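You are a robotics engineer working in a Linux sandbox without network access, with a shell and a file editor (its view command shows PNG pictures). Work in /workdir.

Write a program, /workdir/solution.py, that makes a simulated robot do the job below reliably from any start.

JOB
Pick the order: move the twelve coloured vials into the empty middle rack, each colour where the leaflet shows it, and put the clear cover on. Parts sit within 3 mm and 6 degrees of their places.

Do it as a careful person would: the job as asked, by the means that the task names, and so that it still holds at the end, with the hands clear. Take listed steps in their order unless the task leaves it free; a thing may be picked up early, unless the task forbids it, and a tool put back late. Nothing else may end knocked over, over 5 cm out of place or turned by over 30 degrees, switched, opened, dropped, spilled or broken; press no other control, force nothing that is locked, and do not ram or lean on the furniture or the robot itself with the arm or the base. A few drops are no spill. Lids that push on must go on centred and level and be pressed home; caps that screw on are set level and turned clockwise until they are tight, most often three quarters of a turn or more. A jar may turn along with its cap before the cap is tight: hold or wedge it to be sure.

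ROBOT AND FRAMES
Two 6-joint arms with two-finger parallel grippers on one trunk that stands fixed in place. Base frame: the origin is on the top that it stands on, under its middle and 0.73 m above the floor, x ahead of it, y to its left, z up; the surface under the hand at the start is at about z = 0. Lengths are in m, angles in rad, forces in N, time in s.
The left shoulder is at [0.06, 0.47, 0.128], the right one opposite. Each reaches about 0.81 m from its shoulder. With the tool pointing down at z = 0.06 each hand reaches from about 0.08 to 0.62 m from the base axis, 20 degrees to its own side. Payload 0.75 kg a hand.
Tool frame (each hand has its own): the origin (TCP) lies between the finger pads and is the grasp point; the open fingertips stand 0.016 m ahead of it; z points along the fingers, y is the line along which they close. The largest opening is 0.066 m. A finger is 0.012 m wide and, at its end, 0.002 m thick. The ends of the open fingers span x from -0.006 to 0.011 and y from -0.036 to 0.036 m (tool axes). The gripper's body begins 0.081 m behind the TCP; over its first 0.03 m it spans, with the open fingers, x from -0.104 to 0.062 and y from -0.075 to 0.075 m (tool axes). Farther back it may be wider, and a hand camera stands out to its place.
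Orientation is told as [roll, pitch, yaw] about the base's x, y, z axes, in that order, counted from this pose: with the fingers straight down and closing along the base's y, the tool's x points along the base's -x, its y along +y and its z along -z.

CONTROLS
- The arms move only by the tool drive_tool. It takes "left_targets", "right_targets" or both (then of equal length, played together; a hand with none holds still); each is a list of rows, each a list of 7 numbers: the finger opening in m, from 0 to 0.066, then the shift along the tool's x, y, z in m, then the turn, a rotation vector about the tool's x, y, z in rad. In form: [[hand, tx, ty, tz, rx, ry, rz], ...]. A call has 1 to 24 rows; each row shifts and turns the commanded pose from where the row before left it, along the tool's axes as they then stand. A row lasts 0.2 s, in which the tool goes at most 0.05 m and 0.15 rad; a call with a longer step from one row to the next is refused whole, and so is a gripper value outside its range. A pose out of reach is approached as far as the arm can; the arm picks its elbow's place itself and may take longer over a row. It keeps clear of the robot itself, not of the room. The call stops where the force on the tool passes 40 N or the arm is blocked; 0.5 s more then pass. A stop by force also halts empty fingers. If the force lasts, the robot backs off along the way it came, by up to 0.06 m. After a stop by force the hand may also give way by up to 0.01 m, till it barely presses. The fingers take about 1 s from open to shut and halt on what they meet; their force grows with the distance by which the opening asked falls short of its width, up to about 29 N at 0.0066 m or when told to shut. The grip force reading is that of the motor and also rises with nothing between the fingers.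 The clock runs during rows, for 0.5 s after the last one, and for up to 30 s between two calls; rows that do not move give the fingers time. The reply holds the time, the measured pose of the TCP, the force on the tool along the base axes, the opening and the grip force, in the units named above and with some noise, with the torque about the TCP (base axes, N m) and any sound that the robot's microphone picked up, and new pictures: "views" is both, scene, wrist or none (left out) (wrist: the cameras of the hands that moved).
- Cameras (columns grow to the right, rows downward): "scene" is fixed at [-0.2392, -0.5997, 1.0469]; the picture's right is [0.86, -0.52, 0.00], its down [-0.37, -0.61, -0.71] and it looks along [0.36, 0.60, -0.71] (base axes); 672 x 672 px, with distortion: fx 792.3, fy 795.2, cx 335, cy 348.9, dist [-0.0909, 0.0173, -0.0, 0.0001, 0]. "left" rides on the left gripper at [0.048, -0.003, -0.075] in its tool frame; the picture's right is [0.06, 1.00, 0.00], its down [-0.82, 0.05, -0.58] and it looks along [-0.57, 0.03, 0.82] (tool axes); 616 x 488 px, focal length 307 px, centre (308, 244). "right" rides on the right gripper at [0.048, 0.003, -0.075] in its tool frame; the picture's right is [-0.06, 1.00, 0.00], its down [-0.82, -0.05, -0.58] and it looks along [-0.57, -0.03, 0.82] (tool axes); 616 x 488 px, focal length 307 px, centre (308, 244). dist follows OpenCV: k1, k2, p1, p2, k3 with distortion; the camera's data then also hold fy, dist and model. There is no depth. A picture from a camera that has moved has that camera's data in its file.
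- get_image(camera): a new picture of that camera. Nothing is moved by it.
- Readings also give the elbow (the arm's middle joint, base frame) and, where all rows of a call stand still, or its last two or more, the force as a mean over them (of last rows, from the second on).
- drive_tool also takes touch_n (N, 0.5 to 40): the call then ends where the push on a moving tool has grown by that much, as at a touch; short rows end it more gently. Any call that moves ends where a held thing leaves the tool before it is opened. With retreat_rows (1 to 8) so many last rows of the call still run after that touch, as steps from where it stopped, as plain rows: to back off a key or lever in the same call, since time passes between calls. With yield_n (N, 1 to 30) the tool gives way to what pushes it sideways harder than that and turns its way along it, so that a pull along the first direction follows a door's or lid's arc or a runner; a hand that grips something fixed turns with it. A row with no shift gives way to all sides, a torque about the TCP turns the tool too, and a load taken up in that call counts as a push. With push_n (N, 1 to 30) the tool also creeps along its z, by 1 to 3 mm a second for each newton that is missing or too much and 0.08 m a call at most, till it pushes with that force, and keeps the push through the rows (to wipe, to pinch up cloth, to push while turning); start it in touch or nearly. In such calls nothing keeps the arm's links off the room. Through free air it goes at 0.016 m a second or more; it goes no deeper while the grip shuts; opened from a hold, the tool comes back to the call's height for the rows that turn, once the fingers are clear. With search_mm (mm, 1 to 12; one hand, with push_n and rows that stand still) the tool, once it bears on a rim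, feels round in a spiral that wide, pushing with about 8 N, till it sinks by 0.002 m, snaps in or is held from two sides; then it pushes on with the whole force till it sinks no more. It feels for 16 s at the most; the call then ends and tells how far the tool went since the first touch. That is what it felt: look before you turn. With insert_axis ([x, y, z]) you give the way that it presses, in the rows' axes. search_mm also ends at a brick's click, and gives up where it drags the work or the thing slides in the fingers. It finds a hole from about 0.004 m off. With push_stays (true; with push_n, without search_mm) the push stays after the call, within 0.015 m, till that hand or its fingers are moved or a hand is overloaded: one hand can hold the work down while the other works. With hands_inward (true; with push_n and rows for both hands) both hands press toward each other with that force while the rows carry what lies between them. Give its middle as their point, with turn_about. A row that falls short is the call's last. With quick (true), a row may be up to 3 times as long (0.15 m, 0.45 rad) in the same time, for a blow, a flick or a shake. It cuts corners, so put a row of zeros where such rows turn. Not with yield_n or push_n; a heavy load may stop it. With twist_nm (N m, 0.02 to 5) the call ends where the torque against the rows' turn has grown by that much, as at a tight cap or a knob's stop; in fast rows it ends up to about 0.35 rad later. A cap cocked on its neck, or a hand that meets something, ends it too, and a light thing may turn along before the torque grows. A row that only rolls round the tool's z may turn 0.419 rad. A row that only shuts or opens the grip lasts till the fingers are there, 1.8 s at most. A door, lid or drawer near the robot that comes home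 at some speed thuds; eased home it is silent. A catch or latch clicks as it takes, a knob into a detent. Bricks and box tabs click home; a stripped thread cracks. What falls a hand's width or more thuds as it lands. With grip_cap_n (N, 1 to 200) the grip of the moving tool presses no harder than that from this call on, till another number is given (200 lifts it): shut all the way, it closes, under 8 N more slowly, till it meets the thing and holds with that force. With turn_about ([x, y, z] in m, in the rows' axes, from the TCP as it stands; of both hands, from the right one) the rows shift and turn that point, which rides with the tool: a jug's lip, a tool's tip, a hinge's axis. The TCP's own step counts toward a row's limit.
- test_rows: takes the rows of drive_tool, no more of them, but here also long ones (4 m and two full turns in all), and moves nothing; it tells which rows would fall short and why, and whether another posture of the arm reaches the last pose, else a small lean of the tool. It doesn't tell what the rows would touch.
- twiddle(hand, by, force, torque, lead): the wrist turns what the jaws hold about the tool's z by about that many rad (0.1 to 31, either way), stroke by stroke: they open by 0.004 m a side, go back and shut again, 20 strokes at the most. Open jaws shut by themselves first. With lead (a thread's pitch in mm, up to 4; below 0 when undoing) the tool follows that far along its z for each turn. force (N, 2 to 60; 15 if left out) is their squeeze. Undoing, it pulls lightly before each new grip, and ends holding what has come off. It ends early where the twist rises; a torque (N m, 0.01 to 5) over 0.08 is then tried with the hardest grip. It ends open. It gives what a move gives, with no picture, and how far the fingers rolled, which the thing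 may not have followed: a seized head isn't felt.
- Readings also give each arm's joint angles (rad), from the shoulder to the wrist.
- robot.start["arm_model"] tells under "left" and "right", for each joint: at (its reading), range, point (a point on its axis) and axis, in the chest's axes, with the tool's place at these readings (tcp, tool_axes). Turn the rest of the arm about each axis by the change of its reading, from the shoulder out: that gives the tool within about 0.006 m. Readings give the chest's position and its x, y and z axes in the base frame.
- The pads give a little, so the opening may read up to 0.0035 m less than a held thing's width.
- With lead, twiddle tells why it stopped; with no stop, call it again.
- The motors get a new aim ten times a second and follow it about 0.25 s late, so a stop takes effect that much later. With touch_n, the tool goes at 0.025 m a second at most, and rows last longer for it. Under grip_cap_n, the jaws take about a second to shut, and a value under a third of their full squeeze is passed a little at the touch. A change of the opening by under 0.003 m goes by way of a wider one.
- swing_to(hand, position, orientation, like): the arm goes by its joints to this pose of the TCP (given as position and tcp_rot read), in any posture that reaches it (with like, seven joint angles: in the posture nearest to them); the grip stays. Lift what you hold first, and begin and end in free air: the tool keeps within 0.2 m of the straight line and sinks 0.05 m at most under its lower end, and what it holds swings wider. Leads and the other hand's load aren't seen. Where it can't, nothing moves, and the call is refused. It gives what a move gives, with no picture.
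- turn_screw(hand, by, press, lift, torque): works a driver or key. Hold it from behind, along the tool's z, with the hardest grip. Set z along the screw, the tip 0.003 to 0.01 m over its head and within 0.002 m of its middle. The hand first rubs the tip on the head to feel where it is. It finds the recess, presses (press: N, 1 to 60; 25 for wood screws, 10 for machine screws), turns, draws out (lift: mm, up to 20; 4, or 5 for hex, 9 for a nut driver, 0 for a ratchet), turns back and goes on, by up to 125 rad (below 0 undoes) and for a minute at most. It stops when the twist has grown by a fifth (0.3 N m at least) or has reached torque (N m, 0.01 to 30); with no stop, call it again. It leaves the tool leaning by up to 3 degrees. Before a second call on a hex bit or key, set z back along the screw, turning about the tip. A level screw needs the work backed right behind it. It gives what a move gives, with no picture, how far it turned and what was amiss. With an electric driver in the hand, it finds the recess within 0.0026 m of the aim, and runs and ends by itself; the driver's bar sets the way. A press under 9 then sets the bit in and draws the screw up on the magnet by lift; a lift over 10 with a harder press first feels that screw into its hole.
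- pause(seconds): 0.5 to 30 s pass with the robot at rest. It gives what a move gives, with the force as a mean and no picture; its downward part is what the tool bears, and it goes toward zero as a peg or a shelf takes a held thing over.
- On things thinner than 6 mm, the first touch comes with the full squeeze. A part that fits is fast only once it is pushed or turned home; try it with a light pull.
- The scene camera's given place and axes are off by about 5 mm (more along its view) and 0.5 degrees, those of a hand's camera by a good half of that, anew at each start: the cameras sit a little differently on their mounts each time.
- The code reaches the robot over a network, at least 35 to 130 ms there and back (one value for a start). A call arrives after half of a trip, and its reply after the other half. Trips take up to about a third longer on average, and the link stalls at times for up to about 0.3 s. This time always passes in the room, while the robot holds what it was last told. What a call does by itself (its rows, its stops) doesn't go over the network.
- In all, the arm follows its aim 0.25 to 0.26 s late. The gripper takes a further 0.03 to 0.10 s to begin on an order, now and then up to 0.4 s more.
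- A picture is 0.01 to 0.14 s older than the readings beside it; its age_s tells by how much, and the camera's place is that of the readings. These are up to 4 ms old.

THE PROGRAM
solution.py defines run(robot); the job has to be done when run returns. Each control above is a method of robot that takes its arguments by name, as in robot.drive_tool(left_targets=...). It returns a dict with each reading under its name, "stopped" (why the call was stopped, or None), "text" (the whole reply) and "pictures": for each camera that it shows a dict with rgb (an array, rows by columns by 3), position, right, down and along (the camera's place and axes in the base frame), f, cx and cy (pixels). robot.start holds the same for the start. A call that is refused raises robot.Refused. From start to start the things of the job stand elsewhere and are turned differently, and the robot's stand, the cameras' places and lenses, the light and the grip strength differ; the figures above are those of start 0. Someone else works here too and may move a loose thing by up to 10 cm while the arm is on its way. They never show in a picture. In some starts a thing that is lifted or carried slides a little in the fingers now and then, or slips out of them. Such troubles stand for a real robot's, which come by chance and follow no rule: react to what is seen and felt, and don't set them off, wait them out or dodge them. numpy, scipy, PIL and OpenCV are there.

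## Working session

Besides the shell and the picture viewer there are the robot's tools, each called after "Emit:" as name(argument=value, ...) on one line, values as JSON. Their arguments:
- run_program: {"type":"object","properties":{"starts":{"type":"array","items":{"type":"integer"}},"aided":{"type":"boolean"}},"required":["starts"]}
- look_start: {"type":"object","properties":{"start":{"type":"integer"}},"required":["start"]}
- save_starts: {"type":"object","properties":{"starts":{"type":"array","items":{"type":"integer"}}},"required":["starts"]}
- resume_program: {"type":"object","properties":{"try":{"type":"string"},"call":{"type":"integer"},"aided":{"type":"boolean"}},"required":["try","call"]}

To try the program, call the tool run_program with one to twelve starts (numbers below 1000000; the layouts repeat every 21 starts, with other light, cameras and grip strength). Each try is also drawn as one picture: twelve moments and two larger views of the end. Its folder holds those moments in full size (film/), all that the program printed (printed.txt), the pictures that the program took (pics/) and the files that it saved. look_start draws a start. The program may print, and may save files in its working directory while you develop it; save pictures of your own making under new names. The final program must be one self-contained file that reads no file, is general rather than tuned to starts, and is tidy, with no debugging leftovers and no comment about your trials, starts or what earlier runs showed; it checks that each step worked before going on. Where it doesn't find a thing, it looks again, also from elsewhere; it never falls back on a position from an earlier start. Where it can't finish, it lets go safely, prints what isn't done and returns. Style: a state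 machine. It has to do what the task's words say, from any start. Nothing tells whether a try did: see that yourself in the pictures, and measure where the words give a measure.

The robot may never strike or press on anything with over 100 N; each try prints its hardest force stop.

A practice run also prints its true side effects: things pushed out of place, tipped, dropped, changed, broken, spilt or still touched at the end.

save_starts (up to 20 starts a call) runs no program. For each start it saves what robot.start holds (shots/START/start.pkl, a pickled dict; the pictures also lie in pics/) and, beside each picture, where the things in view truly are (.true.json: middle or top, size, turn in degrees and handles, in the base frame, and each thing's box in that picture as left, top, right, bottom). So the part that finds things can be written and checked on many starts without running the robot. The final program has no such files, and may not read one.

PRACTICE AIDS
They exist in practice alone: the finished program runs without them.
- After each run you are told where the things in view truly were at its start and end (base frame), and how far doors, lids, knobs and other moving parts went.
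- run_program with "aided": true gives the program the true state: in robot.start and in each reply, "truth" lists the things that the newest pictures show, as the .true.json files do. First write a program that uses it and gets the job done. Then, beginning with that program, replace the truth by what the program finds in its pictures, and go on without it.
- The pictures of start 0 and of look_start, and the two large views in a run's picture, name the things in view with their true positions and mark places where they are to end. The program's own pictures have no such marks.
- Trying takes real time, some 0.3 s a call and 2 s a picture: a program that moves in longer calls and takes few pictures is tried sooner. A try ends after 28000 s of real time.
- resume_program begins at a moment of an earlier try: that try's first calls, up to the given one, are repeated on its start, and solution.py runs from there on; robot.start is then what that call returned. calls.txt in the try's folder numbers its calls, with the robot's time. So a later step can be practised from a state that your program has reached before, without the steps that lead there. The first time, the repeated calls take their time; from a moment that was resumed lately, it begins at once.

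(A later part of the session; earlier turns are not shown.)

```bash
cd /workdir && cat src/c_arm.py src/d_board.py src/e_room.py
```

```text
# ----------------------------------------------------------------------------------------------
# An arm: its kinematics, their calibration from the pictures, and its moves
# ----------------------------------------------------------------------------------------------
TOOL_DOWN = np.diag([-1.0, 1.0, -1.0])
UPPER_ARM, FOREARM, HAND, ELBOW_SET = 0.30594, 0.3, 0.1997, 0.1974
JOINT_LOW = np.array([-2.9, -1.0, 0.30, -1.5, 0.30, -2.85])
JOINT_HIGH = np.array([2.9, 1.36, 2.65, 1.5, 2.12, 2.85])
JOINT_SLACK = np.array([0.0025, 0.0095, 0.004, 0.0025, 0.003, 0.003])  # half the dead band that friction makes
FINGERTIP = np.array([0.0033, 0.0, 0.016])  # the middle between the fingertips, in the tool frame
WIDE_OPEN = 0.066
# Doubt about: the board's place (6), joint zeros (6), joint sag (5), the tool on the wrist (6).
CALIBRATION_DOUBT = np.r_[0.016, 0.016, 0.001, 0.002, 0.002, 0.02, 0.025, 0.015, 0.025, 0.06, 0.03, 0.05,
                          [0.01] * 5, [0.001] * 3, [0.005] * 3]
LOCAL_DOUBT = np.r_[[0.0006] * 3, [0.003] * 3]


class Trouble(Exception):
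    """A step did not work; the state machine decides how to go on."""


def finger_section(depth, opening, side):
    """The four corners of a finger's cross-section at some depth behind its tip (tool frame)."""
    inner, outer = opening / 2 + 0.103 * depth, opening / 2 + 0.002 + 0.428 * depth
    return np.array([[x, side * y, FINGERTIP[2] - depth]
                     for x in (0.0082 + 0.203 * depth, -0.0016 - 0.367 * depth) for y in (inner, outer)])


def forward(q):
    """Position and axes of the tool, and the elbow, relative to the shoulder; q is (..., 6)."""
    upper = rot_z(q[..., 0]) @ rot_y(q[..., 1])
    fore = upper @ rot_y(q[..., 2])
    axes = fore @ rot_z(q[..., 3]) @ rot_y(q[..., 4]) @ rot_z(q[..., 5])
    elbow = upper[..., 2] * UPPER_ARM
    return elbow + fore[..., 2] * FOREARM + axes[..., 2] * HAND, axes, elbow


def backward(position, axes):
    """Joint angles for a tool pose relative to the shoulder; a stretched elbow where it is out of reach."""
    wrist = position - axes[..., 2] * HAND
    waist = np.arctan2(wrist[..., 1], wrist[..., 0])
    elbow = np.arccos(np.clip(((wrist ** 2).sum(-1) - UPPER_ARM ** 2 - FOREARM ** 2) / (2 * UPPER_ARM * FOREARM), -1, 1))
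    shoulder = (np.arctan2(np.hypot(wrist[..., 0], wrist[..., 1]), wrist[..., 2])
                - np.arctan2(FOREARM * np.sin(elbow), UPPER_ARM + FOREARM * np.cos(elbow)))
    m = np.swapaxes(rot_z(waist) @ rot_y(shoulder + elbow), -1, -2) @ axes
    return np.stack([waist, shoulder, elbow, np.arctan2(m[..., 1, 2], m[..., 0, 2]),
                     np.arccos(np.clip(m[..., 2, 2], -1, 1)), np.arctan2(m[..., 2, 1], -m[..., 2, 0])], -1)


def joint_margin(q):
    return np.minimum(q - JOINT_LOW, JOINT_HIGH - q).min(-1)


def joint_errors(calibration, q):
    """How far the joints truly are from their readings: a zero each, and sag under gravity."""
    slope = q[..., 1] + q[..., 2]
    sag = calibration[12:17]
    errors = np.zeros(q.shape) + calibration[6:12]
    errors[..., 1] += sag[0] * np.sin(q[..., 1]) + sag[1] * np.sin(slope)
    errors[..., 2] += sag[2] * np.sin(slope)
    errors[..., 3] += sag[3] * np.sin(slope) * np.sin(q[..., 3]) * np.sin(q[..., 4])
    errors[..., 4] += sag[4] * (np.cos(slope) * np.sin(q[..., 4]) + np.sin(slope) * np.cos(q[..., 3]) * np.cos(q[..., 4]))
    return errors


class Arm:
    def __init__(self, robot, side):
        self.robot, self.side = robot, side
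        self.shoulder = np.array(robot.start["chest position"]) + robot.start["arm_model"][side]["point"][1]
        self.base = Pose(np.zeros(3), np.eye(3))  # the robot's base in the world
        self.calibration = np.zeros(len(CALIBRATION_DOUBT))
        self.doubt = np.diag(CALIBRATION_DOUBT ** 2)
        self.local = np.zeros(6)  # what the calibration missed at the last picture
        self.read(robot.start)
        self.command, self.slack, self.opening = self.q.copy(), np.zeros(6), WIDE_OPEN
        self.mount = self.reading.inverse() @ View(robot.start["pictures"][side]).pose

    def read(self, reply):
        self.reply = reply
        axes = Rotation.from_euler("xyz", reply[f"{self.side}_tcp_rot"]).as_matrix() @ TOOL_DOWN
        self.reading = Pose(np.array(reply[f"{self.side}_position"], float), axes)
        self.q = backward(self.reading.p - self.shoulder, axes)
        self.width = reply[f"{self.side}_opening"]

    # -- where the tool truly is --------------------------------------------------------------
    def frames(self, calibration=None):
        """The shoulder in the world, and the tool on the wrist."""
        x = self.calibration if calibration is None else calibration
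        return (Pose(x[:3], turn(x[3:6])) @ self.base @ Pose(self.shoulder, np.eye(3)),
                Pose(x[17:20], turn(x[20:23])))

    def modelled(self, q, calibration=None):
        x = self.calibration if calibration is None else calibration
        shoulder, on_wrist = self.frames(x)
        return shoulder @ Pose(*forward(q + joint_errors(x, q))[:2]) @ on_wrist

    @property
    def tool(self):
        return self.modelled(self.q).nudged(self.local)

    def joints_for(self, position, axes):
        """The readings at which the tool truly has these poses (one or many)."""
        shoulder, on_wrist = self.frames()
        axes = turn(-self.local[3:]) @ axes @ on_wrist.R.T
        true = backward(shoulder.local(position - self.local[:3] - axes @ on_wrist.p), shoulder.R.T @ axes)
        return true - joint_errors(self.calibration, true - joint_errors(self.calibration, true))

    def links(self, q):
        """Tool positions, tool axes and elbows in the world for many readings."""
        shoulder, _ = self.frames()
        position, axes, elbow = forward(q + joint_errors(self.calibration, q))
        return shoulder.apply(position), shoulder.R @ axes, shoulder.apply(elbow)

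    # -- seeing -------------------------------------------------------------------------------
    def picture(self):
        """The hand camera's view (from the last reply if that holds one) with the fingers masked."""
        picture = self.reply["pictures"].get(self.side) if self.reply.get("pictures") else None
        view = View(picture or self.robot.get_image(camera=self.side)["pictures"][self.side])
        self.reply = {}
        view.pose = self.mount
        for side in (-1, 1):
            view.hide(np.concatenate([finger_section(d, self.width, side) for d in (0, 0.058)]), 3)
            view.hide([[x, side * (self.width / 2 + y), z] for y in (0.006, 0.037)
                       for x, z in ((0.024, -0.042), (0.027, -0.05), (0.024, -0.06), (-0.03, -0.066))], 3)
        view.pose, view.arm, view.q = self.tool @ self.mount, self, self.q
        return view

    def locate(self, view, vials):
        """Corrects the view by the board's edges, and the calibration by the view."""
        tool = self.modelled(view.q)
        jacobian = np.stack([tool.step_to(self.modelled(view.q, self.calibration + 1e-6 * e)) / 1e-6
                             for e in np.eye(len(self.calibration))], 1)
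        spread = jacobian @ self.doubt @ jacobian.T + np.diag(LOCAL_DOUBT ** 2)
        lever = np.eye(6)
        lever[:3, 3:] = np.cross(np.eye(3), tool.R @ self.mount.p).T
        view.pose = tool @ self.mount
        gained = locate_camera(view, lever @ spread @ lever.T, vials)
        self.local = np.zeros(6)
        if gained is None:
            return False
        true = view.pose @ self.mount.inverse()
        left = np.linalg.inv(np.linalg.inv(spread) + lever.T @ gained @ lever / 2)
        gain = self.doubt @ jacobian.T @ np.linalg.inv(spread)
        view.innovation = tool.step_to(true)
        self.calibration = self.calibration + gain @ tool.step_to(true)
        self.doubt = self.doubt - gain @ (spread - left) @ gain.T + np.diag((0.004 * CALIBRATION_DOUBT) ** 2)
        self.local = self.modelled(view.q).step_to(true)
        return True

    def calibrate_mount(self, views):
        """Finds how the camera sits on the hand from the open fingers' edges in some of its pictures."""
        light = np.sort([view.rgb.max(2) for view in views], axis=0)[-2].astype(np.float32)
        view, given = views[0], self.mount
        kept, pieces = view.pose, []
        for side in (-1, 1):
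            tip, middle, root = (finger_section(d, self.width, side) for d in (0, 0.03, 0.045))
            for a, b, out, count in ((tip[0], tip[2], (0, -side, 0), 2), (tip[2], root[2], (0, -side, 0), 10),
                                     (tip[1], middle[1], (1, side, 0), 10)):
                cuts = a + np.linspace(0.12, 0.9, count + 1)[:, None] * (b - a)
                pieces.append(np.stack([cuts[:-1], cuts[1:], cuts[:-1] + 0.002 * np.array(out)], 1))
        pieces = np.concatenate(pieces)
        spread = np.diag(np.r_[[0.003] * 3, [0.004] * 3] ** 2)
        view.pose = given
        for reach, scale in ((50, None), (8, 2.0), (4, 0.8), (4, 0.5)):
            a, b, outside = (view.project(pieces[:, k]) for k in range(3))
            normal = outward_normals(a, b, outside)
            values = edge_profiles(light, a, b, normal, reach)
            before, after = values[:, :-2], values[:, 2:]
            strength = np.log((after + 10) / (before + 10)) * (np.roll(before, 2, axis=1) < 90)
            jacobian = np.einsum("ni,nij->nj", normal, view.pixel_jacobian(pieces[:, :2].mean(1)))
            if scale is None:
                step = best_nudge(np.clip(strength, 0, 1), jacobian, spread)
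            else:
                offsets, height = peak_offsets(strength, after - before)
                step, _ = robust_step(jacobian, offsets, 4.0 * (height > 0.4), np.linalg.inv(spread),
                                      view.pose.step_to(given), scale)
            view.pose = view.pose.nudged(step)
        fitted, view.pose = view.pose, kept
        if ((height > 0.4) & (np.abs(offsets) < 1)).mean() < 0.5:
            return False
        self.mount = fitted
        return True

    # -- moving -------------------------------------------------------------------------------
    def follow(self, path, look=False, **options):
        """Drives through the joint readings in path, one row each, taking up the joints' slack on the way."""
        rows, start, at, slack = [], self.q, self.q, self.slack
        before = first = self.command
        pose = Pose(*forward(before)[:2])
        for k, q in enumerate(path):
            ahead = path[min(k + 2, len(path) - 1)] - at
            share = np.clip(np.abs(ahead) / (0.5 * JOINT_SLACK), 0, 1) ** 2
            slack, at = slack + share * (np.sign(ahead) * JOINT_SLACK - slack), q
            aim = first + q - start + slack - self.slack
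            whole = pose.step_to(Pose(*forward(aim)[:2]))
            parts = int(max(np.linalg.norm(whole[:3]) / 0.045, np.linalg.norm(whole[3:]) / 0.14)) + 1
            for part in range(1, parts + 1):
                after = Pose(*forward(before + (aim - before) * part / parts)[:2])
                step, pose = pose.inverse() @ after, after
                rows.append([float(v) for v in (self.opening, *step.p, *rotvec(step.R))])
            before = aim
        rows += [[float(self.opening)] + [0.0] * 6] * look
        stopped = None
        for k in range(0, len(rows), 24):
            views = "wrist" if look and k + 24 >= len(rows) else "none"
            reply = self.robot.drive_tool(**{f"{self.side}_targets": rows[k:k + 24]}, views=views, **options)
            self.read(reply)
            stopped = reply["stopped"] or ("out of reach" if "out of reach" in reply["text"] else None)
            if stopped:
                self.command, self.slack = self.q.copy(), np.zeros(6)
                return stopped
        short = np.abs(self.q - start).max() < 0.1
        self.command = before
        self.slack = np.clip(slack + short * (path[-1] - self.q), -JOINT_SLACK, JOINT_SLACK)
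        return stopped

    def line(self, target, pace=0.012):
        """Joint readings along the straight way from the tool's pose to target."""
        start = self.tool
        step = start.step_to(target)
        count = int(max(np.linalg.norm(step[:3]) / pace, np.linalg.norm(step[3:]) / 0.08)) + 1
        shares = np.arange(1, count + 1)[:, None] / count
        path = self.joints_for(start.p + shares * step[:3], turn(shares * step[3:]) @ start.R)
        if joint_margin(path).min() < -0.07:
            raise Trouble("the arm cannot reach along that line")
        return path

    def move(self, target, pace=0.012, look=False, **options):
        return self.follow(self.line(target, pace), look, **options)

    def settle(self, target, sideways=0.0005, height=0.0015, tries=6, point=FINGERTIP):
        """Moves until a point of the tool rests near enough to its place in target."""
        for _ in range(tries):
            miss = target.apply(point) - self.tool.apply(point)
            if (np.hypot(*miss[:2]) < sideways and abs(miss[2]) < height
                    and np.linalg.norm(self.tool.step_to(target)[3:]) < 0.025):
                return True
            if self.move(target):
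                raise Trouble("the hand met something")
        return False

    def grip(self, opening, look=False, **options):
        self.opening = opening
        self.follow(self.q[None], look, **options)


# ----------------------------------------------------------------------------------------------
# Finding the board
# ----------------------------------------------------------------------------------------------
def grid(xs, ys, height):
    x, y = np.meshgrid(xs, ys, indexing="ij")
    return np.stack([x, y, np.full_like(x, height)], -1)


def within(points, centres, half):
    """Whether the points lie over any of the rectangles with these centres."""
    return (np.abs(points[..., None, :2] - np.reshape(centres, (-1, 2))) < half).all(-1).any(-1)


def find_board(views):
    """The robot's base in the board's frame, from views in the base frame; None if no board shows."""
    cell, best = 0.004, (0.0, None)
    shape = grid(np.arange(-40, 41) * cell, np.arange(-85, 86) * cell, 0.0)
    racks, mat = within(shape, RACKS, RACK_HALF), within(shape, (0, 0), MAT_HALF)
    layers = ((RACK_TOP - 0.005, racks - 0.5 * ~racks, lambda rgb: blueness(rgb) > 0.4),
              (BOARD_TOP, 0.5 * (mat & ~racks) - 1.0 * ~mat, lambda rgb: greenness(rgb) > 0.06))
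    masks = [[test(cv2.blur(view.rgb, (3, 3))).astype(np.float32) for view in views] for _, _, test in layers]
    xs, ys = np.arange(0.0, 0.7, cell), np.arange(-0.7, 0.7, cell)
    for yaw in np.radians(np.arange(-24, 25, 1.5)):
        score = 0
        for (height, wanted, _), layer in zip(layers, masks):
            points = grid(xs, ys, height) @ rot_z(yaw).T
            pixels = [view.project(points) for view in views]
            seen = np.max([sample(mask, uv) * view.shows(uv) for view, mask, uv in zip(views, layer, pixels)], axis=0)
            score = score + cv2.matchTemplate(seen, wanted.astype(np.float32), cv2.TM_CCORR)
        i, j = np.unravel_index(score.argmax(), score.shape)
        if score[i, j] > best[0]:
            best = (score[i, j], Pose(rot_z(yaw) @ [xs[i + 40], ys[j + 85], 0.0], rot_z(yaw)))
    find_board.score = best[0] / racks.sum()
    return best[1].inverse() if best[0] > 0.7 * racks.sum() else None


# ----------------------------------------------------------------------------------------------
# Room for the hands
# ----------------------------------------------------------------------------------------------
TRAVEL_HEIGHT = 0.074  # the lowest point of a hand and its load on the way


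@dataclass
class Solid:
    """A box, or a cylinder about its z axis, to keep away from."""
    pose: Pose
    half: tuple
    is_round: bool = False
    margin: float = 0.002

    @property
    def top(self):
        return self.pose.p[2] + np.abs(self.pose.R[2]) @ self.half

    def distance(self, points):
        local = np.abs(self.pose.local(points))
        if self.is_round:
            local = np.stack([np.hypot(local[..., 0], local[..., 1]), local[..., 2]], -1)
        out = local - self.half[-local.shape[-1]:]
        return np.linalg.norm(np.maximum(out, 0), axis=-1) + np.minimum(out.max(-1), 0)


def upright(centre, half, top, **options):
    """A solid on the table that reaches up to top."""
    return Solid(Pose(np.r_[centre[:2], top - 0.5], np.eye(3)), (*half, 0.5), **options)


def fixtures(base):
    """The table, the board with its racks, the camera post and the arms' bases."""
    solids = [upright((0, 0), (2.0, 2.0), 0.0, margin=-0.001), upright((0, 0), BOARD_HALF, BOARD_TOP, margin=-0.001),
              upright(base.p, (0.055, 0.055), 0.12, is_round=True, margin=0.01),
              upright(base.apply([-0.03, 0, 0]), (0.06, 0.06), 0.8, is_round=True, margin=0.01)]
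    for centre in RACKS:
        solids += [upright(centre, RACK_HALF + 0.007, 0.015, margin=0.0), upright(centre, RACK_HALF, RACK_TOP)]
    return solids + [upright(base.apply([0.06, y, 0]), (0.1, 0.1), 0.09, is_round=True) for y in (-0.47, 0.47)]


def hand_spheres(opening):
    """Spheres (x, y, z, radius) that outline a hand, in the tool frame."""
    spheres = []
    for side in (-1, 1):
        for depth in (0, 0.005, 0.011, 0.018, 0.026, 0.035, 0.046, 0.058):
            corners = finger_section(depth, opening, side)
            for share in np.linspace(0, 1, 3 + int(depth / 0.02)):
                spheres += [[*point, 0.05 * depth] for point in corners[:2] + share * (corners[2:] - corners[:2])]
        spheres += [[x, side * (opening / 2 + y), z, 0.01] for x in (-0.02, 0, 0.02) for y in (0.015, 0.031)
                    for z in (-0.05, -0.068)]
    spheres += [[x, y, -0.091, 0.014] for x in (-0.03, 0.01, 0.052) for y in np.linspace(-0.065, 0.065, 9)]
    spheres += [[x, y, -0.104, 0.014] for x in (-0.094, -0.07, -0.05) for y in (-0.017, 0, 0.017)]
    spheres += [[0.05, 0, -0.08, 0.014], [-0.08, 0, -0.13, 0.035], [0, 0, -0.14, 0.05], [0, 0, -HAND, 0.045]]
    return np.array(spheres)


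def place_spheres(spheres, positions, axes):
    return positions[:, None] + spheres[:, :3] @ np.swapaxes(axes, 1, 2)


def clearance(solids, spheres, positions, axes, enough=0.02):
    """For many tool poses, how much room the spheres have beyond the solids' margins."""
    points, room = place_spheres(spheres, positions, axes), np.full(len(positions), enough)
    for solid in solids:
        near = solid.distance(positions) < 0.3
        which = np.nonzero(near[:, None] & (points[..., 2] - spheres[:, 3] < solid.top + enough))
        np.minimum.at(room, which[0], solid.distance(points[which]) - spheres[which[1], 3] - solid.margin)
    return room


def tool_axes(yaw, tilt):
    """The fingers point down, tilted towards the heading yaw; they close across that heading."""
    return rot_z(yaw) @ rot_y(-np.asarray(tilt)) @ TOOL_DOWN


def lift_needed(spheres, positions, axes):
    lowest = (place_spheres(spheres, positions, axes)[..., 2] - spheres[:, 3]).min(1)
    return np.maximum(TRAVEL_HEIGHT - lowest, 0)


def rate_poses(arm, solids, spheres, positions, axes):
    """How good tool poses are to come down to, by room and by the joints' ease; -inf where they won't do."""
    rating = np.full(len(positions), -np.inf)
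    q = arm.joints_for(positions, axes)
    able = np.flatnonzero(joint_margin(q) > 0)
    if len(able) == 0:
        return rating
    positions, axes, q = positions[able], axes[able], q[able]
    above = arm.joints_for(positions + lift_needed(spheres, positions, axes)[:, None] * UP, axes)
    ease = np.minimum(joint_margin(q), joint_margin(above))
    room = clearance(solids, spheres, positions, axes)
    value = -3 * np.exp(-room / 0.003) - np.exp(-ease / 0.15) - 0.08 * np.abs(q[:, 5]) - 0.15 * np.abs(q[:, 3])
    rating[able] = np.where((room > 0) & (ease > 0), value, -np.inf)
    return rating


def travel(arm, target, solids, spheres, look=False):
    """Goes up, across, and down to target."""
    def raised(pose):
        return pose.shifted(lift_needed(spheres, pose.p[None], pose.R[None])[0] * UP)

    start, end = raised(arm.tool), raised(target)
    if start.p[2] > arm.tool.p[2] + 0.003 and arm.move(start, 0.02):
        raise Trouble("the hand met something on its way up")
    goal = arm.joints_for(end.p, end.R)
    shares = np.linspace(0, 1, int(np.abs(goal - arm.q).max() / 0.07) + 3)[1:, None]
    best = (-np.inf, None)
    for arch in (0, 0.05, 0.1, 0.17, 0.25, 0.35, 0.5):
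        path = arm.q + shares * (goal - arm.q)
        path[:, 1] -= arch * np.sin(np.pi * shares[:, 0]) ** 0.7
        room = clearance(solids, spheres, *arm.links(path)[:2])
        best = max(best, (room.min(), path), key=lambda entry: entry[0] + 0.0005 * (entry[1] is not path))
        if room.min() > min(0.009, room[-1] - 0.002):
            break
    if best[0] < -0.002:
        raise Trouble("there is no free way")
    lower = end.p[2] > target.p[2] + 0.001
    if arm.follow(best[1], look and not lower) or lower and arm.move(target, 0.015, look):
        raise Trouble("the hand met something on its way")


def viewpoint(arm, point, distance, solids, spheres, heading=0.0, tilt=0.0):
    """A pose from which the hand's camera sees point, facing that heading if it can; None if there is none."""
    yaws, tilts = (a.ravel() for a in np.meshgrid(np.radians(np.arange(-180, 180, 15)), np.radians(np.arange(-20, 51, 10))))
    axes = tool_axes(yaws, tilts)
    positions = point - axes @ (arm.mount.p + distance * unit(np.array([-0.25, 0.0, 1.0])))
    rating = rate_poses(arm, solids, spheres, positions, axes) + np.cos(yaws - heading) - 2 * np.abs(tilts - tilt)
    best = rating.argmax()
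    return Pose(positions[best], axes[best]) if np.isfinite(rating[best]) else None
```

```bash
cd /workdir && cat src/f_vials.py src/g_leaflet.py
```

```text
# ----------------------------------------------------------------------------------------------
# Fitting a thing's edges to pictures
# ----------------------------------------------------------------------------------------------
def measure_body(view, pose, model, reach):
    """Edge strengths across the model's edges, and how these move as its pose is nudged."""
    pieces, kind = model.edges(pose, view.pose.p)
    a, b, outside = (view.project(pose.apply(pieces[:, k])) for k in range(3))
    normal = outward_normals(a, b, outside)
    use = view.shows((a + b) / 2 - 2 * normal, 1) & view.shows((a + b) / 2 + 2 * normal, 1)
    if not use.any():
        return np.zeros((0, 2 * reach + 1)), np.zeros((0, 2 * reach + 1)), np.zeros((0, 6)), kind[use]
    middle = pieces[use, :2].mean(1)
    moved = np.stack([view.project(pose.nudged(1e-6 * e).apply(middle)) for e in np.eye(6)], -1)
    jacobian = np.einsum("ni,nij->nj", normal[use], moved - view.project(pose.apply(middle))[..., None]) / 1e-6
    colours = edge_profiles(view.rgb.astype(np.float32), a[use], b[use], normal[use], reach, along=3)
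    return *model.strengths(colours, kind[use]), jacobian, kind[use]


def fit_body(views, guess, model, spread):
    """The pose, its covariance and the share of edges found, from a guess that is off by spread."""
    def measure(pose, reach):
        return [np.concatenate(part) for part in zip(*(measure_body(view, pose, model, reach) for view in views))]

    information, jacobian = np.linalg.inv(spread), measure(guess, 3)[2]
    if len(jacobian) < 6:
        return guess, spread, 0.0
    reach = int(np.clip(2.5 * np.percentile(np.sqrt(((jacobian @ spread) * jacobian).sum(1)), 80), 5, 40))
    strength, _, jacobian, _ = measure(guess, reach)
    pose = guess.nudged(best_nudge(np.clip(strength, 0, 1), jacobian, spread))
    for reach, scale in ((6, 2.0), (5, 1.0), (4, 0.7)):
        strength, sharp, jacobian, kind = measure(pose, reach)
        if len(jacobian) < 6:
            return guess, spread, 0.0
        near = 1 - 0.5 * np.linspace(-1, 1, strength.shape[1]) ** 2
        offsets, height = peak_offsets(np.minimum(strength, 1 + 0.1 * strength) * near, sharp)
        weights = np.clip(2 * height - 0.5, 0, 1)
        step, gained = robust_step(jacobian, offsets, weights, information, pose.step_to(guess), scale)
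        pose = pose.nudged(step)
    model.debug = (kind, offsets - jacobian @ step, weights)
    agree = (weights > 0.2) & (np.abs(offsets - jacobian @ step) < 1.2)
    return pose, np.linalg.inv(information + gained), agree.mean()


def doubt(shift, angle):
    """A pose's covariance from standard deviations of its position and of its turn."""
    return np.diag(np.r_[np.broadcast_to(shift, 3), np.broadcast_to(angle, 3)] ** 2)


def rise(values):
    """The change across each place of a profile."""
    padded = np.concatenate([values[:, :1], values, values[:, -1:]], 1)
    return padded[:, 2:] - padded[:, :-2]


# ----------------------------------------------------------------------------------------------
# Vials. A vial's pose is that of its cap's middle, with z pointing away from the foot.
# ----------------------------------------------------------------------------------------------
COLOURS = ("red", "yellow", "green", "black")
RED, YELLOW, GREEN, BLACK = range(4)
FOOT = np.array([0.0, 0.0, CAP_LENGTH / 2 - VIAL_LENGTH])
LIQUID = (-0.0385, -0.027)  # where the amber part ends and begins
SEATED = WELL_FLOOR - FOOT[2]  # a cap's height in a rack
CAP_EDGE, TUBE_EDGE, LIQUID_EDGE = range(3)


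def ramp(x, low, high):
    return np.clip((x - low) / (high - low), 0, 1)


def cap_shades(rgb):
    """How much a colour is that of a red, yellow, green or black cap; then its log brightness."""
    log = log_colour(rgb)
    a, b, level = log[..., 0] - log[..., 1], log[..., 2] - log[..., 1], log.max(-1)
    return np.stack([ramp(a - np.maximum(b, 0), 0.3, 0.7),
                     ramp(-b, 0.45, 0.85) * ramp(a, -0.5, -0.3) * ramp(a, 0.8, 0.6),
                     ramp(-a - b, 0.55, 1.0) * ramp(-a, 0.35, 0.6),
                     ramp(level, 5.1, 4.5) * ramp(b, 1.0, 0.75) * ramp(b, -0.25, -0.05) * ramp(np.abs(a), 0.6, 0.4),
                     level], -1).astype(np.float32)


def circle(count):
    angles = np.arange(count) * 2 * np.pi / count
    return np.stack([np.cos(angles), np.sin(angles)], 1)


def frame_along(axis):
    """Axes whose z is the given one."""
    axis = unit(np.asarray(axis, float))
    y = unit(np.cross(axis, np.where(np.abs(axis[..., 2:]) < 0.9, UP, [1.0, 0.0, 0.0])))
    return np.stack([np.cross(y, axis), y, axis], -1)


def support(points):
    """The height of the table, board or rack under the points."""
    return np.where(within(points, RACKS, DECK_HALF), RACK_TOP, BOARD_TOP * within(points, (0, 0), BOARD_HALF))


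@dataclass(eq=False)
class Vial:
    colour: int
    pose: Pose
    spread: np.ndarray = field(default_factory=lambda: doubt(0.002, 0.1))

    @property
    def axis(self):
        return self.pose.R[:, 2]

    @property
    def foot(self):
        return self.pose.apply(FOOT)

    @property
    def well(self):
        """The well that it stands in, or None."""
        apart = np.linalg.norm(WELLS - self.pose.p[:2], axis=1)
        return int(apart.argmin()) if apart.min() < 0.004 and abs(self.pose.p[2] - SEATED) < 0.004 else None

    def solid(self):
        return Solid(Pose(self.pose.apply(FOOT + UP * VIAL_LENGTH / 2), self.pose.R),
                     (CAP_RADIUS, CAP_RADIUS, VIAL_LENGTH / 2), is_round=True)

    def edges(self, pose, eye):
        """Short pieces of its visible edges, in its own frame: both ends and a point outside; and their kinds."""
        eye = pose.local(eye)
        towards, pieces, kinds = np.arctan2(eye[1], eye[0]), [], []

        def at(radius, angle, z):
            return [radius * np.cos(towards + angle), radius * np.sin(towards + angle), z]

        def arc(radius, z, outwards, far, kind):
            for angle in np.linspace(-1.0, 1.0, 7) + np.pi * far:
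                pieces.append([at(radius, angle - 0.12, z), at(radius, angle + 0.12, z), at(radius, angle, z + outwards)])
                kinds.append(kind)

        def sides(radius, heights, kind):
            for z, angle in itertools.product(heights, np.array([-1, 1]) * np.arccos(radius / max(np.hypot(*eye[:2]), 0.008))):
                pieces.append([at(radius, angle, z - 0.0015), at(radius, angle, z + 0.0015), at(radius + 0.002, angle, z)])
                kinds.append(kind)

        top = CAP_LENGTH / 2
        arc(CAP_RADIUS - 0.0004, top, 0.002, eye[2] > top, CAP_EDGE)
        arc(CAP_RADIUS - 0.0002 if eye[2] > -top else TUBE_RADIUS, -top, -0.002, False, CAP_EDGE)
        sides(CAP_RADIUS - 0.0001, (-0.0045, 0.0, 0.0045), CAP_EDGE)
        sides(TUBE_RADIUS, np.arange(-0.011, -0.038, -0.0037), TUBE_EDGE)
        arc(TUBE_RADIUS, LIQUID[1], 0.002, False, LIQUID_EDGE)
        arc(TUBE_RADIUS, LIQUID[0], -0.002, False, LIQUID_EDGE)
        pieces, kinds = np.array(pieces), np.array(kinds)
        middle = pieces[:, :2].mean(1)
        past_cap = middle + (eye - middle) * np.clip((-top - middle[:, 2:]) / (eye[2] - middle[:, 2:]), 0, 1)
        hidden = (kinds != CAP_EDGE) & (eye[2] > -top) & (np.hypot(*past_cap[:, :2].T) < CAP_RADIUS + 0.0007)
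        hidden |= pose.apply(middle)[:, 2] < support(pose.apply(middle)) + 0.001
        return pieces[~hidden], kinds[~hidden]

    def strengths(self, colours, kind):
        log, shade = log_colour(colours), cap_shades(colours)[..., self.colour]
        change, sharp = np.linalg.norm(rise(log), axis=-1), np.linalg.norm(rise(colours), axis=-1)
        inside, outside = np.roll(shade, 2, axis=1), np.roll(shade, -2, axis=1)
        cap = rise(log.max(-1)) / 0.3 * inside if self.colour == BLACK else change / 0.5 * inside * (1 - outside)
        amber = -rise(log[..., 1] - log[..., 2]) / 0.12
        return (np.choose(kind[:, None], (cap, change / 0.25, amber)),
                np.where(kind[:, None] == LIQUID_EDGE, amber, sharp))

    def refit(self, views, extra):
        """Updates its pose from the views, allowing for an extra doubt; returns the share of edges found."""
        pose, spread, share = fit_body(views, self.pose, self, self.spread + extra)
        if share > 0.3:
            self.pose, self.spread = pose, spread
        return share


def shade_map(view):
    """The view's cap shades, without the board's black clips and yellow label."""
    shades = cap_shades(cv2.GaussianBlur(view.rgb, (0, 0), 0.8))
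    corners = np.array(list(itertools.product((-1, 1), repeat=3)))
    patches = [(YELLOW, np.r_[LABEL_CENTRE, BOARD_TOP] + corners * np.r_[LABEL_HALF + 0.001, 0])]
    for rack, (centre, half), sign in itertools.product(RACKS, CLIPS, corners[::2, :2]):
        patches.append((BLACK, np.r_[rack + sign * centre, BOARD_TOP + 0.003] + corners * np.r_[half, 0.003]))
    for colour, points in patches:
        if view.pose.local(points)[:, 2].min() > 0.02:
            patch = np.zeros(view.free.shape, np.uint8)
            cv2.fillConvexPoly(patch, cv2.convexHull(np.rint(view.project(points)).astype(np.int32)), 1)
            shades[patch > 0, colour] = 0
    return np.ascontiguousarray(shades[..., :4]), np.ascontiguousarray(shades[..., 4])


def cap_evidence(view, points):
    """How much the view shows a cap of each colour at the points, and how much it counts there."""
    if view.shades is None:
        view.shades = shade_map(view)
    pattern = np.concatenate([[[0, 0]], 0.0048 * circle(6), 0.0115 * circle(10)])
    sight = unit(points - view.pose.p)
    uv = view.project(points[..., None, :] + pattern @ np.swapaxes(frame_along(sight)[..., :2], -1, -2))
    shown = view.shows(uv, 1)
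    shades, level = (sample(image, uv) for image in view.shades)
    inner, ring = shades[..., :7, :].mean(-2), shades[..., 7:, :].mean(-2)
    alone = ramp(ring, 0.7, 0.3)
    around = np.sort(np.where(shown[..., 7:], level[..., 7:], 9.0), -1)[..., 2]
    alone[..., BLACK] = ramp(around - level[..., :7].mean(-1), 0.1, 0.55)
    return inner ** 2 * alone, shown[..., :7].all(-1) * ramp(-sight[..., 2], 0.3, 0.8)


def cap_votes(views, points, colour):
    """The views' weighted verdict on a cap at the points, and how many of them show it."""
    evidence, weight = zip(*(cap_evidence(view, points) for view in views))
    evidence, weight = np.array(evidence)[..., colour], np.array(weight)
    return (evidence * weight).sum(0) / (weight.sum(0) + 0.6), ((evidence > 0.3) & (weight > 0.1)).sum(0)


def cap_pixels(view):
    """Pixels and colours of the spots in one view that look like caps."""
    uv = grid(np.arange(2, view.free.shape[1], 3.0), np.arange(2, view.free.shape[0], 3.0), 0)[..., :2]
    points = view.on_level(uv, 0.03)
    near = within(points, (0, 0), BOARD_HALF + 0.17) & view.shows(uv)
    evidence = np.zeros(uv.shape[:2] + (4,), np.float32)
    found, weight = cap_evidence(view, points[near])
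    evidence[near] = found * (weight[:, None] > 0.1)
    smooth = cv2.GaussianBlur(evidence, (0, 0), 1.0)
    i, j, colour = np.nonzero((smooth == cv2.dilate(smooth, np.ones((5, 5)))) & (evidence > 0.3))
    return uv[i, j], colour


def body_evidence(views, cap, axes):
    """For many axes: how much the views show a vial's tube running from the cap against each."""
    total, count = np.zeros(len(axes)), 0.5
    along = np.array([-0.012, -0.017, -0.022, -0.030, -0.033, -0.036])
    for view in views:
        sight = unit(cap - view.pose.p)
        if not view.shows(view.project(cap)) or sight[2] > -0.4:
            continue
        across = np.cross(axes, sight)
        line = cap + along[:, None] * axes[:, None]
        uv = view.project(line[:, :, None] + np.array([-0.0072, -0.0038, 0, 0.0038, 0.0072])[:, None] * unit(across)[:, None, None])
        log = log_colour(sample(cv2.blur(view.rgb, (2, 2)), uv))
        warm = (log[..., 1:4, 0] + log[..., 1:4, 1]).mean(-1) / 2 - log[..., 1:4, 2].mean(-1)
        amber = ramp(warm[:, 3:].min(1) - warm[:, :3].mean(1), 0.05, 0.3) * ramp(np.abs(warm[:, :3]).mean(1), 0.6, 0.4)
        edges = ramp(np.linalg.norm(log[:, :, [0, 4]] - log[:, :, [1, 3]], axis=-1), 0.05, 0.4).mean((1, 2))
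        total += (0.7 * amber + 0.3 * edges) * view.shows(uv[:, 4, 2]) * ramp(np.linalg.norm(across, axis=1), 0.15, 0.35)
        count += 1
    return total / count


def shape_vial(views, cap, colour):
    """The vial that belongs to a cap, and how well the views bear it out."""
    wells = np.linalg.norm(WELLS - cap[:2], axis=1)
    if wells.min() < 0.004 and abs(cap[2] - SEATED) < 0.006:
        vial = Vial(colour, Pose(np.r_[WELLS[wells.argmin()], SEATED], np.eye(3)), doubt([0.001, 0.001, 0.0003], 0.02))
        return vial, vial.refit(views, 0), 1.0
    steps = np.arange(1500) + 0.5
    height = 1 - steps / 1100
    axes = np.c_[np.sqrt(1 - height ** 2)[:, None] * np.c_[np.cos(2.39996 * steps), np.sin(2.39996 * steps)], height]
    feet = cap + FOOT[2] * axes
    axes = axes[(feet[:, 2] > -0.003) | (np.arange(1500) == 0)]
    evidence = body_evidence(views, cap, axes)
    floor = float(support(cap))
    if abs(cap[2] + FOOT[2] - floor) < 0.004 and evidence[:30].max() > evidence.max() - 0.2:
        vial = Vial(colour, Pose(np.r_[cap[:2], floor - FOOT[2]], np.eye(3)), doubt([0.002, 0.002, 0.0003], 0.015))
        return vial, vial.refit(views, 0), evidence[:30].max()
    vial = Vial(colour, Pose(cap, frame_along(axes[evidence.argmax()])))
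    return vial, vial.refit(views, 0), evidence.max()


def find_vials(views, solids):
    """The coloured vials that at least two of the views show; solids are where none can be."""
    heights, near = np.arange(0.004, 0.072, 0.002), np.array(list(itertools.product((-0.002, 0, 0.002), repeat=3)))
    spots = [(view, *cap_pixels(view)) for view in views]
    rays = np.concatenate([np.stack([view.on_level(uv, height) for height in heights], 1) for view, uv, _ in spots])
    colours, caps = np.concatenate([colour for _, _, colour in spots]), []
    for colour in np.unique(colours):
        points = rays[colours == colour]
        votes, count = cap_votes(views, points, colour)
        best = (votes * (count >= 2)).argmax(1)
        rows = np.flatnonzero((votes * (count >= 2)).max(1) > 0.2)
        points = points[rows, best[rows]]
        for _ in range(2 if len(rows) else 0):
            weight = cap_votes(views, points[:, None] + near, colour)[0][..., None] ** 4
            points = points + (weight * near).sum(1) / weight.sum(1)
        if len(rows):
            caps += zip(cap_votes(views, points, colour)[0], points, itertools.repeat(int(colour)))
    vials, tried = [], []
    for votes, cap, colour in sorted(caps, key=lambda entry: -entry[0]):
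        if (votes < 0.25 or any(np.linalg.norm(cap - other) < 0.009 for other in tried)
                or any(vial.solid().distance(cap) < 0.004 for vial in vials)
                or min(solid.distance(cap) for solid in solids) < 0.002):
            continue
        tried.append(cap)
        vial, share, body = shape_vial([view for view in views if view.shows(view.project(cap))], cap, colour)
        vial.scores = np.array([votes, share, body])
        vials.append(vial)
    return vials


# ----------------------------------------------------------------------------------------------
# The leaflet and the towel. The leaflet's pose is that of its plan of the rack ("from above"),
# with x up the page, y to the left and z out of the page.
# ----------------------------------------------------------------------------------------------
LEAFLET_SLOPE, PLAN_HEIGHT, PLAN_SCALE = np.radians(60.0), 0.061, 1.07
PLAN_HALF, PLAN_DOTS = RACK_HALF * PLAN_SCALE, np.c_[WELL_GRID * PLAN_SCALE, np.zeros(12)]
PAGE_CENTRE, PAGE_HALF = np.array([0.083, 0.127, -0.05]), (0.152, 0.212, 0.05)


def rectangle_pieces(half, height, counts, inset=0.003):
    """Pieces of a level rectangle's sides: both ends and a point outside."""
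    pieces = []
    for axis, sign in SIDES:
        cuts = np.linspace(-1, 1, counts[axis] + 1) * (half[1 - axis] - inset)
        piece = np.full((counts[axis], 3, 3), float(height))
        piece[:, :, axis] = sign * (half[axis] + np.array([0, 0, 0.002]))
        piece[:, :, 1 - axis] = np.stack([cuts[:-1], cuts[1:], cuts[:-1]], 1)
        pieces.append(piece)
    return np.concatenate(pieces)


@dataclass
class Leaflet:
    pose: Pose

    def solid(self):
        return Solid(Pose(self.pose.apply(PAGE_CENTRE), self.pose.R), PAGE_HALF, margin=0.001)

    @staticmethod
    def edges(pose, eye):
        pieces = rectangle_pieces(PLAN_HALF, 0.0, (10, 7))
        return pieces, np.zeros(len(pieces), int)

    @staticmethod
    def strengths(colours, kind):
        sharp = rise(log_colour(colours[..., 0]))
        return sharp / 0.5 * ramp(np.roll(blueness(colours), 3, axis=1), 0.1, 0.3), rise(colours[..., 0])

    def read(self, views):
        """The colour for each well of the middle rack, or None where the views leave a doubt."""
        dots = self.pose.apply(PLAN_DOTS[:, None] + np.c_[0.002 * circle(6), np.zeros(6)])
        votes, count = np.zeros((12, 4)), np.zeros(12)
        for view in views:
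            uv = view.project(dots)
            shown = view.shows(uv).all(1) & (self.pose.local(view.pose.p)[2] > 0.4 * np.linalg.norm(view.pose.p - self.pose.p))
            shades = cap_shades(sample(view.rgb, uv).mean(1))[:, :4]
            shades[:, BLACK] *= 1 - shades[:, :3].max(1)
            votes, count = votes + shades * shown[:, None], count + shown
        ranked = np.sort(votes, 1)
        self.debug = votes / count[:, None]
        return votes.argmax(1) if (ranked[:, -1] > 1.5 * ranked[:, -2] + 0.2 * count + 0.3).all() else None


def find_leaflet(views):
    between = np.c_[WELL_GRID[WELL_GRID[:, 1] > -0.04] - (0, 0.015), np.zeros(9)] * PLAN_SCALE
    inside, outside = (rectangle_pieces(PLAN_HALF + out, 0.0, (4, 3), -0.002 + out)[:, :2].mean(1) for out in (-0.005, 0.005))
    pattern = np.concatenate([between, inside, PLAN_DOTS, outside])
    is_blue = np.arange(len(pattern)) < len(between) + len(inside)
    places = grid(np.arange(0.17, 0.32, 0.004), np.arange(-0.3, 0.15, 0.004), PLAN_HEIGHT).reshape(-1, 3)
    masks, best = [ramp(blueness(cv2.blur(view.rgb, (3, 3))), 0.2, 0.4) for view in views], (0.45, None)
    for yaw in np.radians([-12, -6, 0, 6, 12]):
        axes = rot_z(yaw) @ rot_y(-LEAFLET_SLOPE)
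        points, blue, count = places[:, None] + pattern @ axes.T, 0, 0.3
        for view, mask in zip(views, masks):
            uv = view.project(points)
            shown = view.shows(uv)
            blue, count = blue + sample(mask, uv) * shown, count + shown
        score = (blue / count)[:, is_blue].mean(1) - (blue / count)[:, ~is_blue].mean(1)
        if score.max() > best[0]:
            best = (score.max(), Pose(places[score.argmax()], axes))
    if best[1] is None:
        return None
    pose, _, share = fit_body(views, best[1], Leaflet, doubt([0.004, 0.003, 0.003], [0.01, 0.03, 0.04]))
    find_leaflet.debug = (best[0], share)
    return Leaflet(pose) if share > 0.4 else None


def find_towel(views):
    """Solids around whatever is yellow and much larger than a cap."""
    cell, solids = 0.005, []
    masks = [cv2.morphologyEx(cap_shades(view.rgb)[..., YELLOW], cv2.MORPH_CLOSE, np.ones((9, 9))) for view in views]
    for height in (0.01, 0.03, 0.05, 0.07):
        points = grid(np.arange(-0.35, 0.35, cell), np.arange(-0.7, 0.7, cell), height)
        yellow = count = 0
        for view, mask in zip(views, masks):
            uv = view.project(points)
            shown = view.shows(uv) & (unit(view.pose.p - points)[..., 2] > 0.45)
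            yellow, count = yellow + (sample(mask, uv) > 0.4) * shown, count + shown
        filled = cv2.morphologyEx(((yellow > 0.75 * count) & (count >= 2)).astype(np.uint8), cv2.MORPH_OPEN, np.ones((5, 5)))
        for contour in cv2.findContours(filled, cv2.RETR_EXTERNAL, cv2.CHAIN_APPROX_SIMPLE)[0]:
            centre, size, angle = cv2.minAreaRect(np.float32(points[contour[:, 0, 1], contour[:, 0, 0], :2]))
            solids.append(Solid(Pose(np.r_[centre, height], rot_z(np.radians(angle))),
                                (size[0] / 2 + 0.015, size[1] / 2 + 0.015, 0.015)))
    return solids
```

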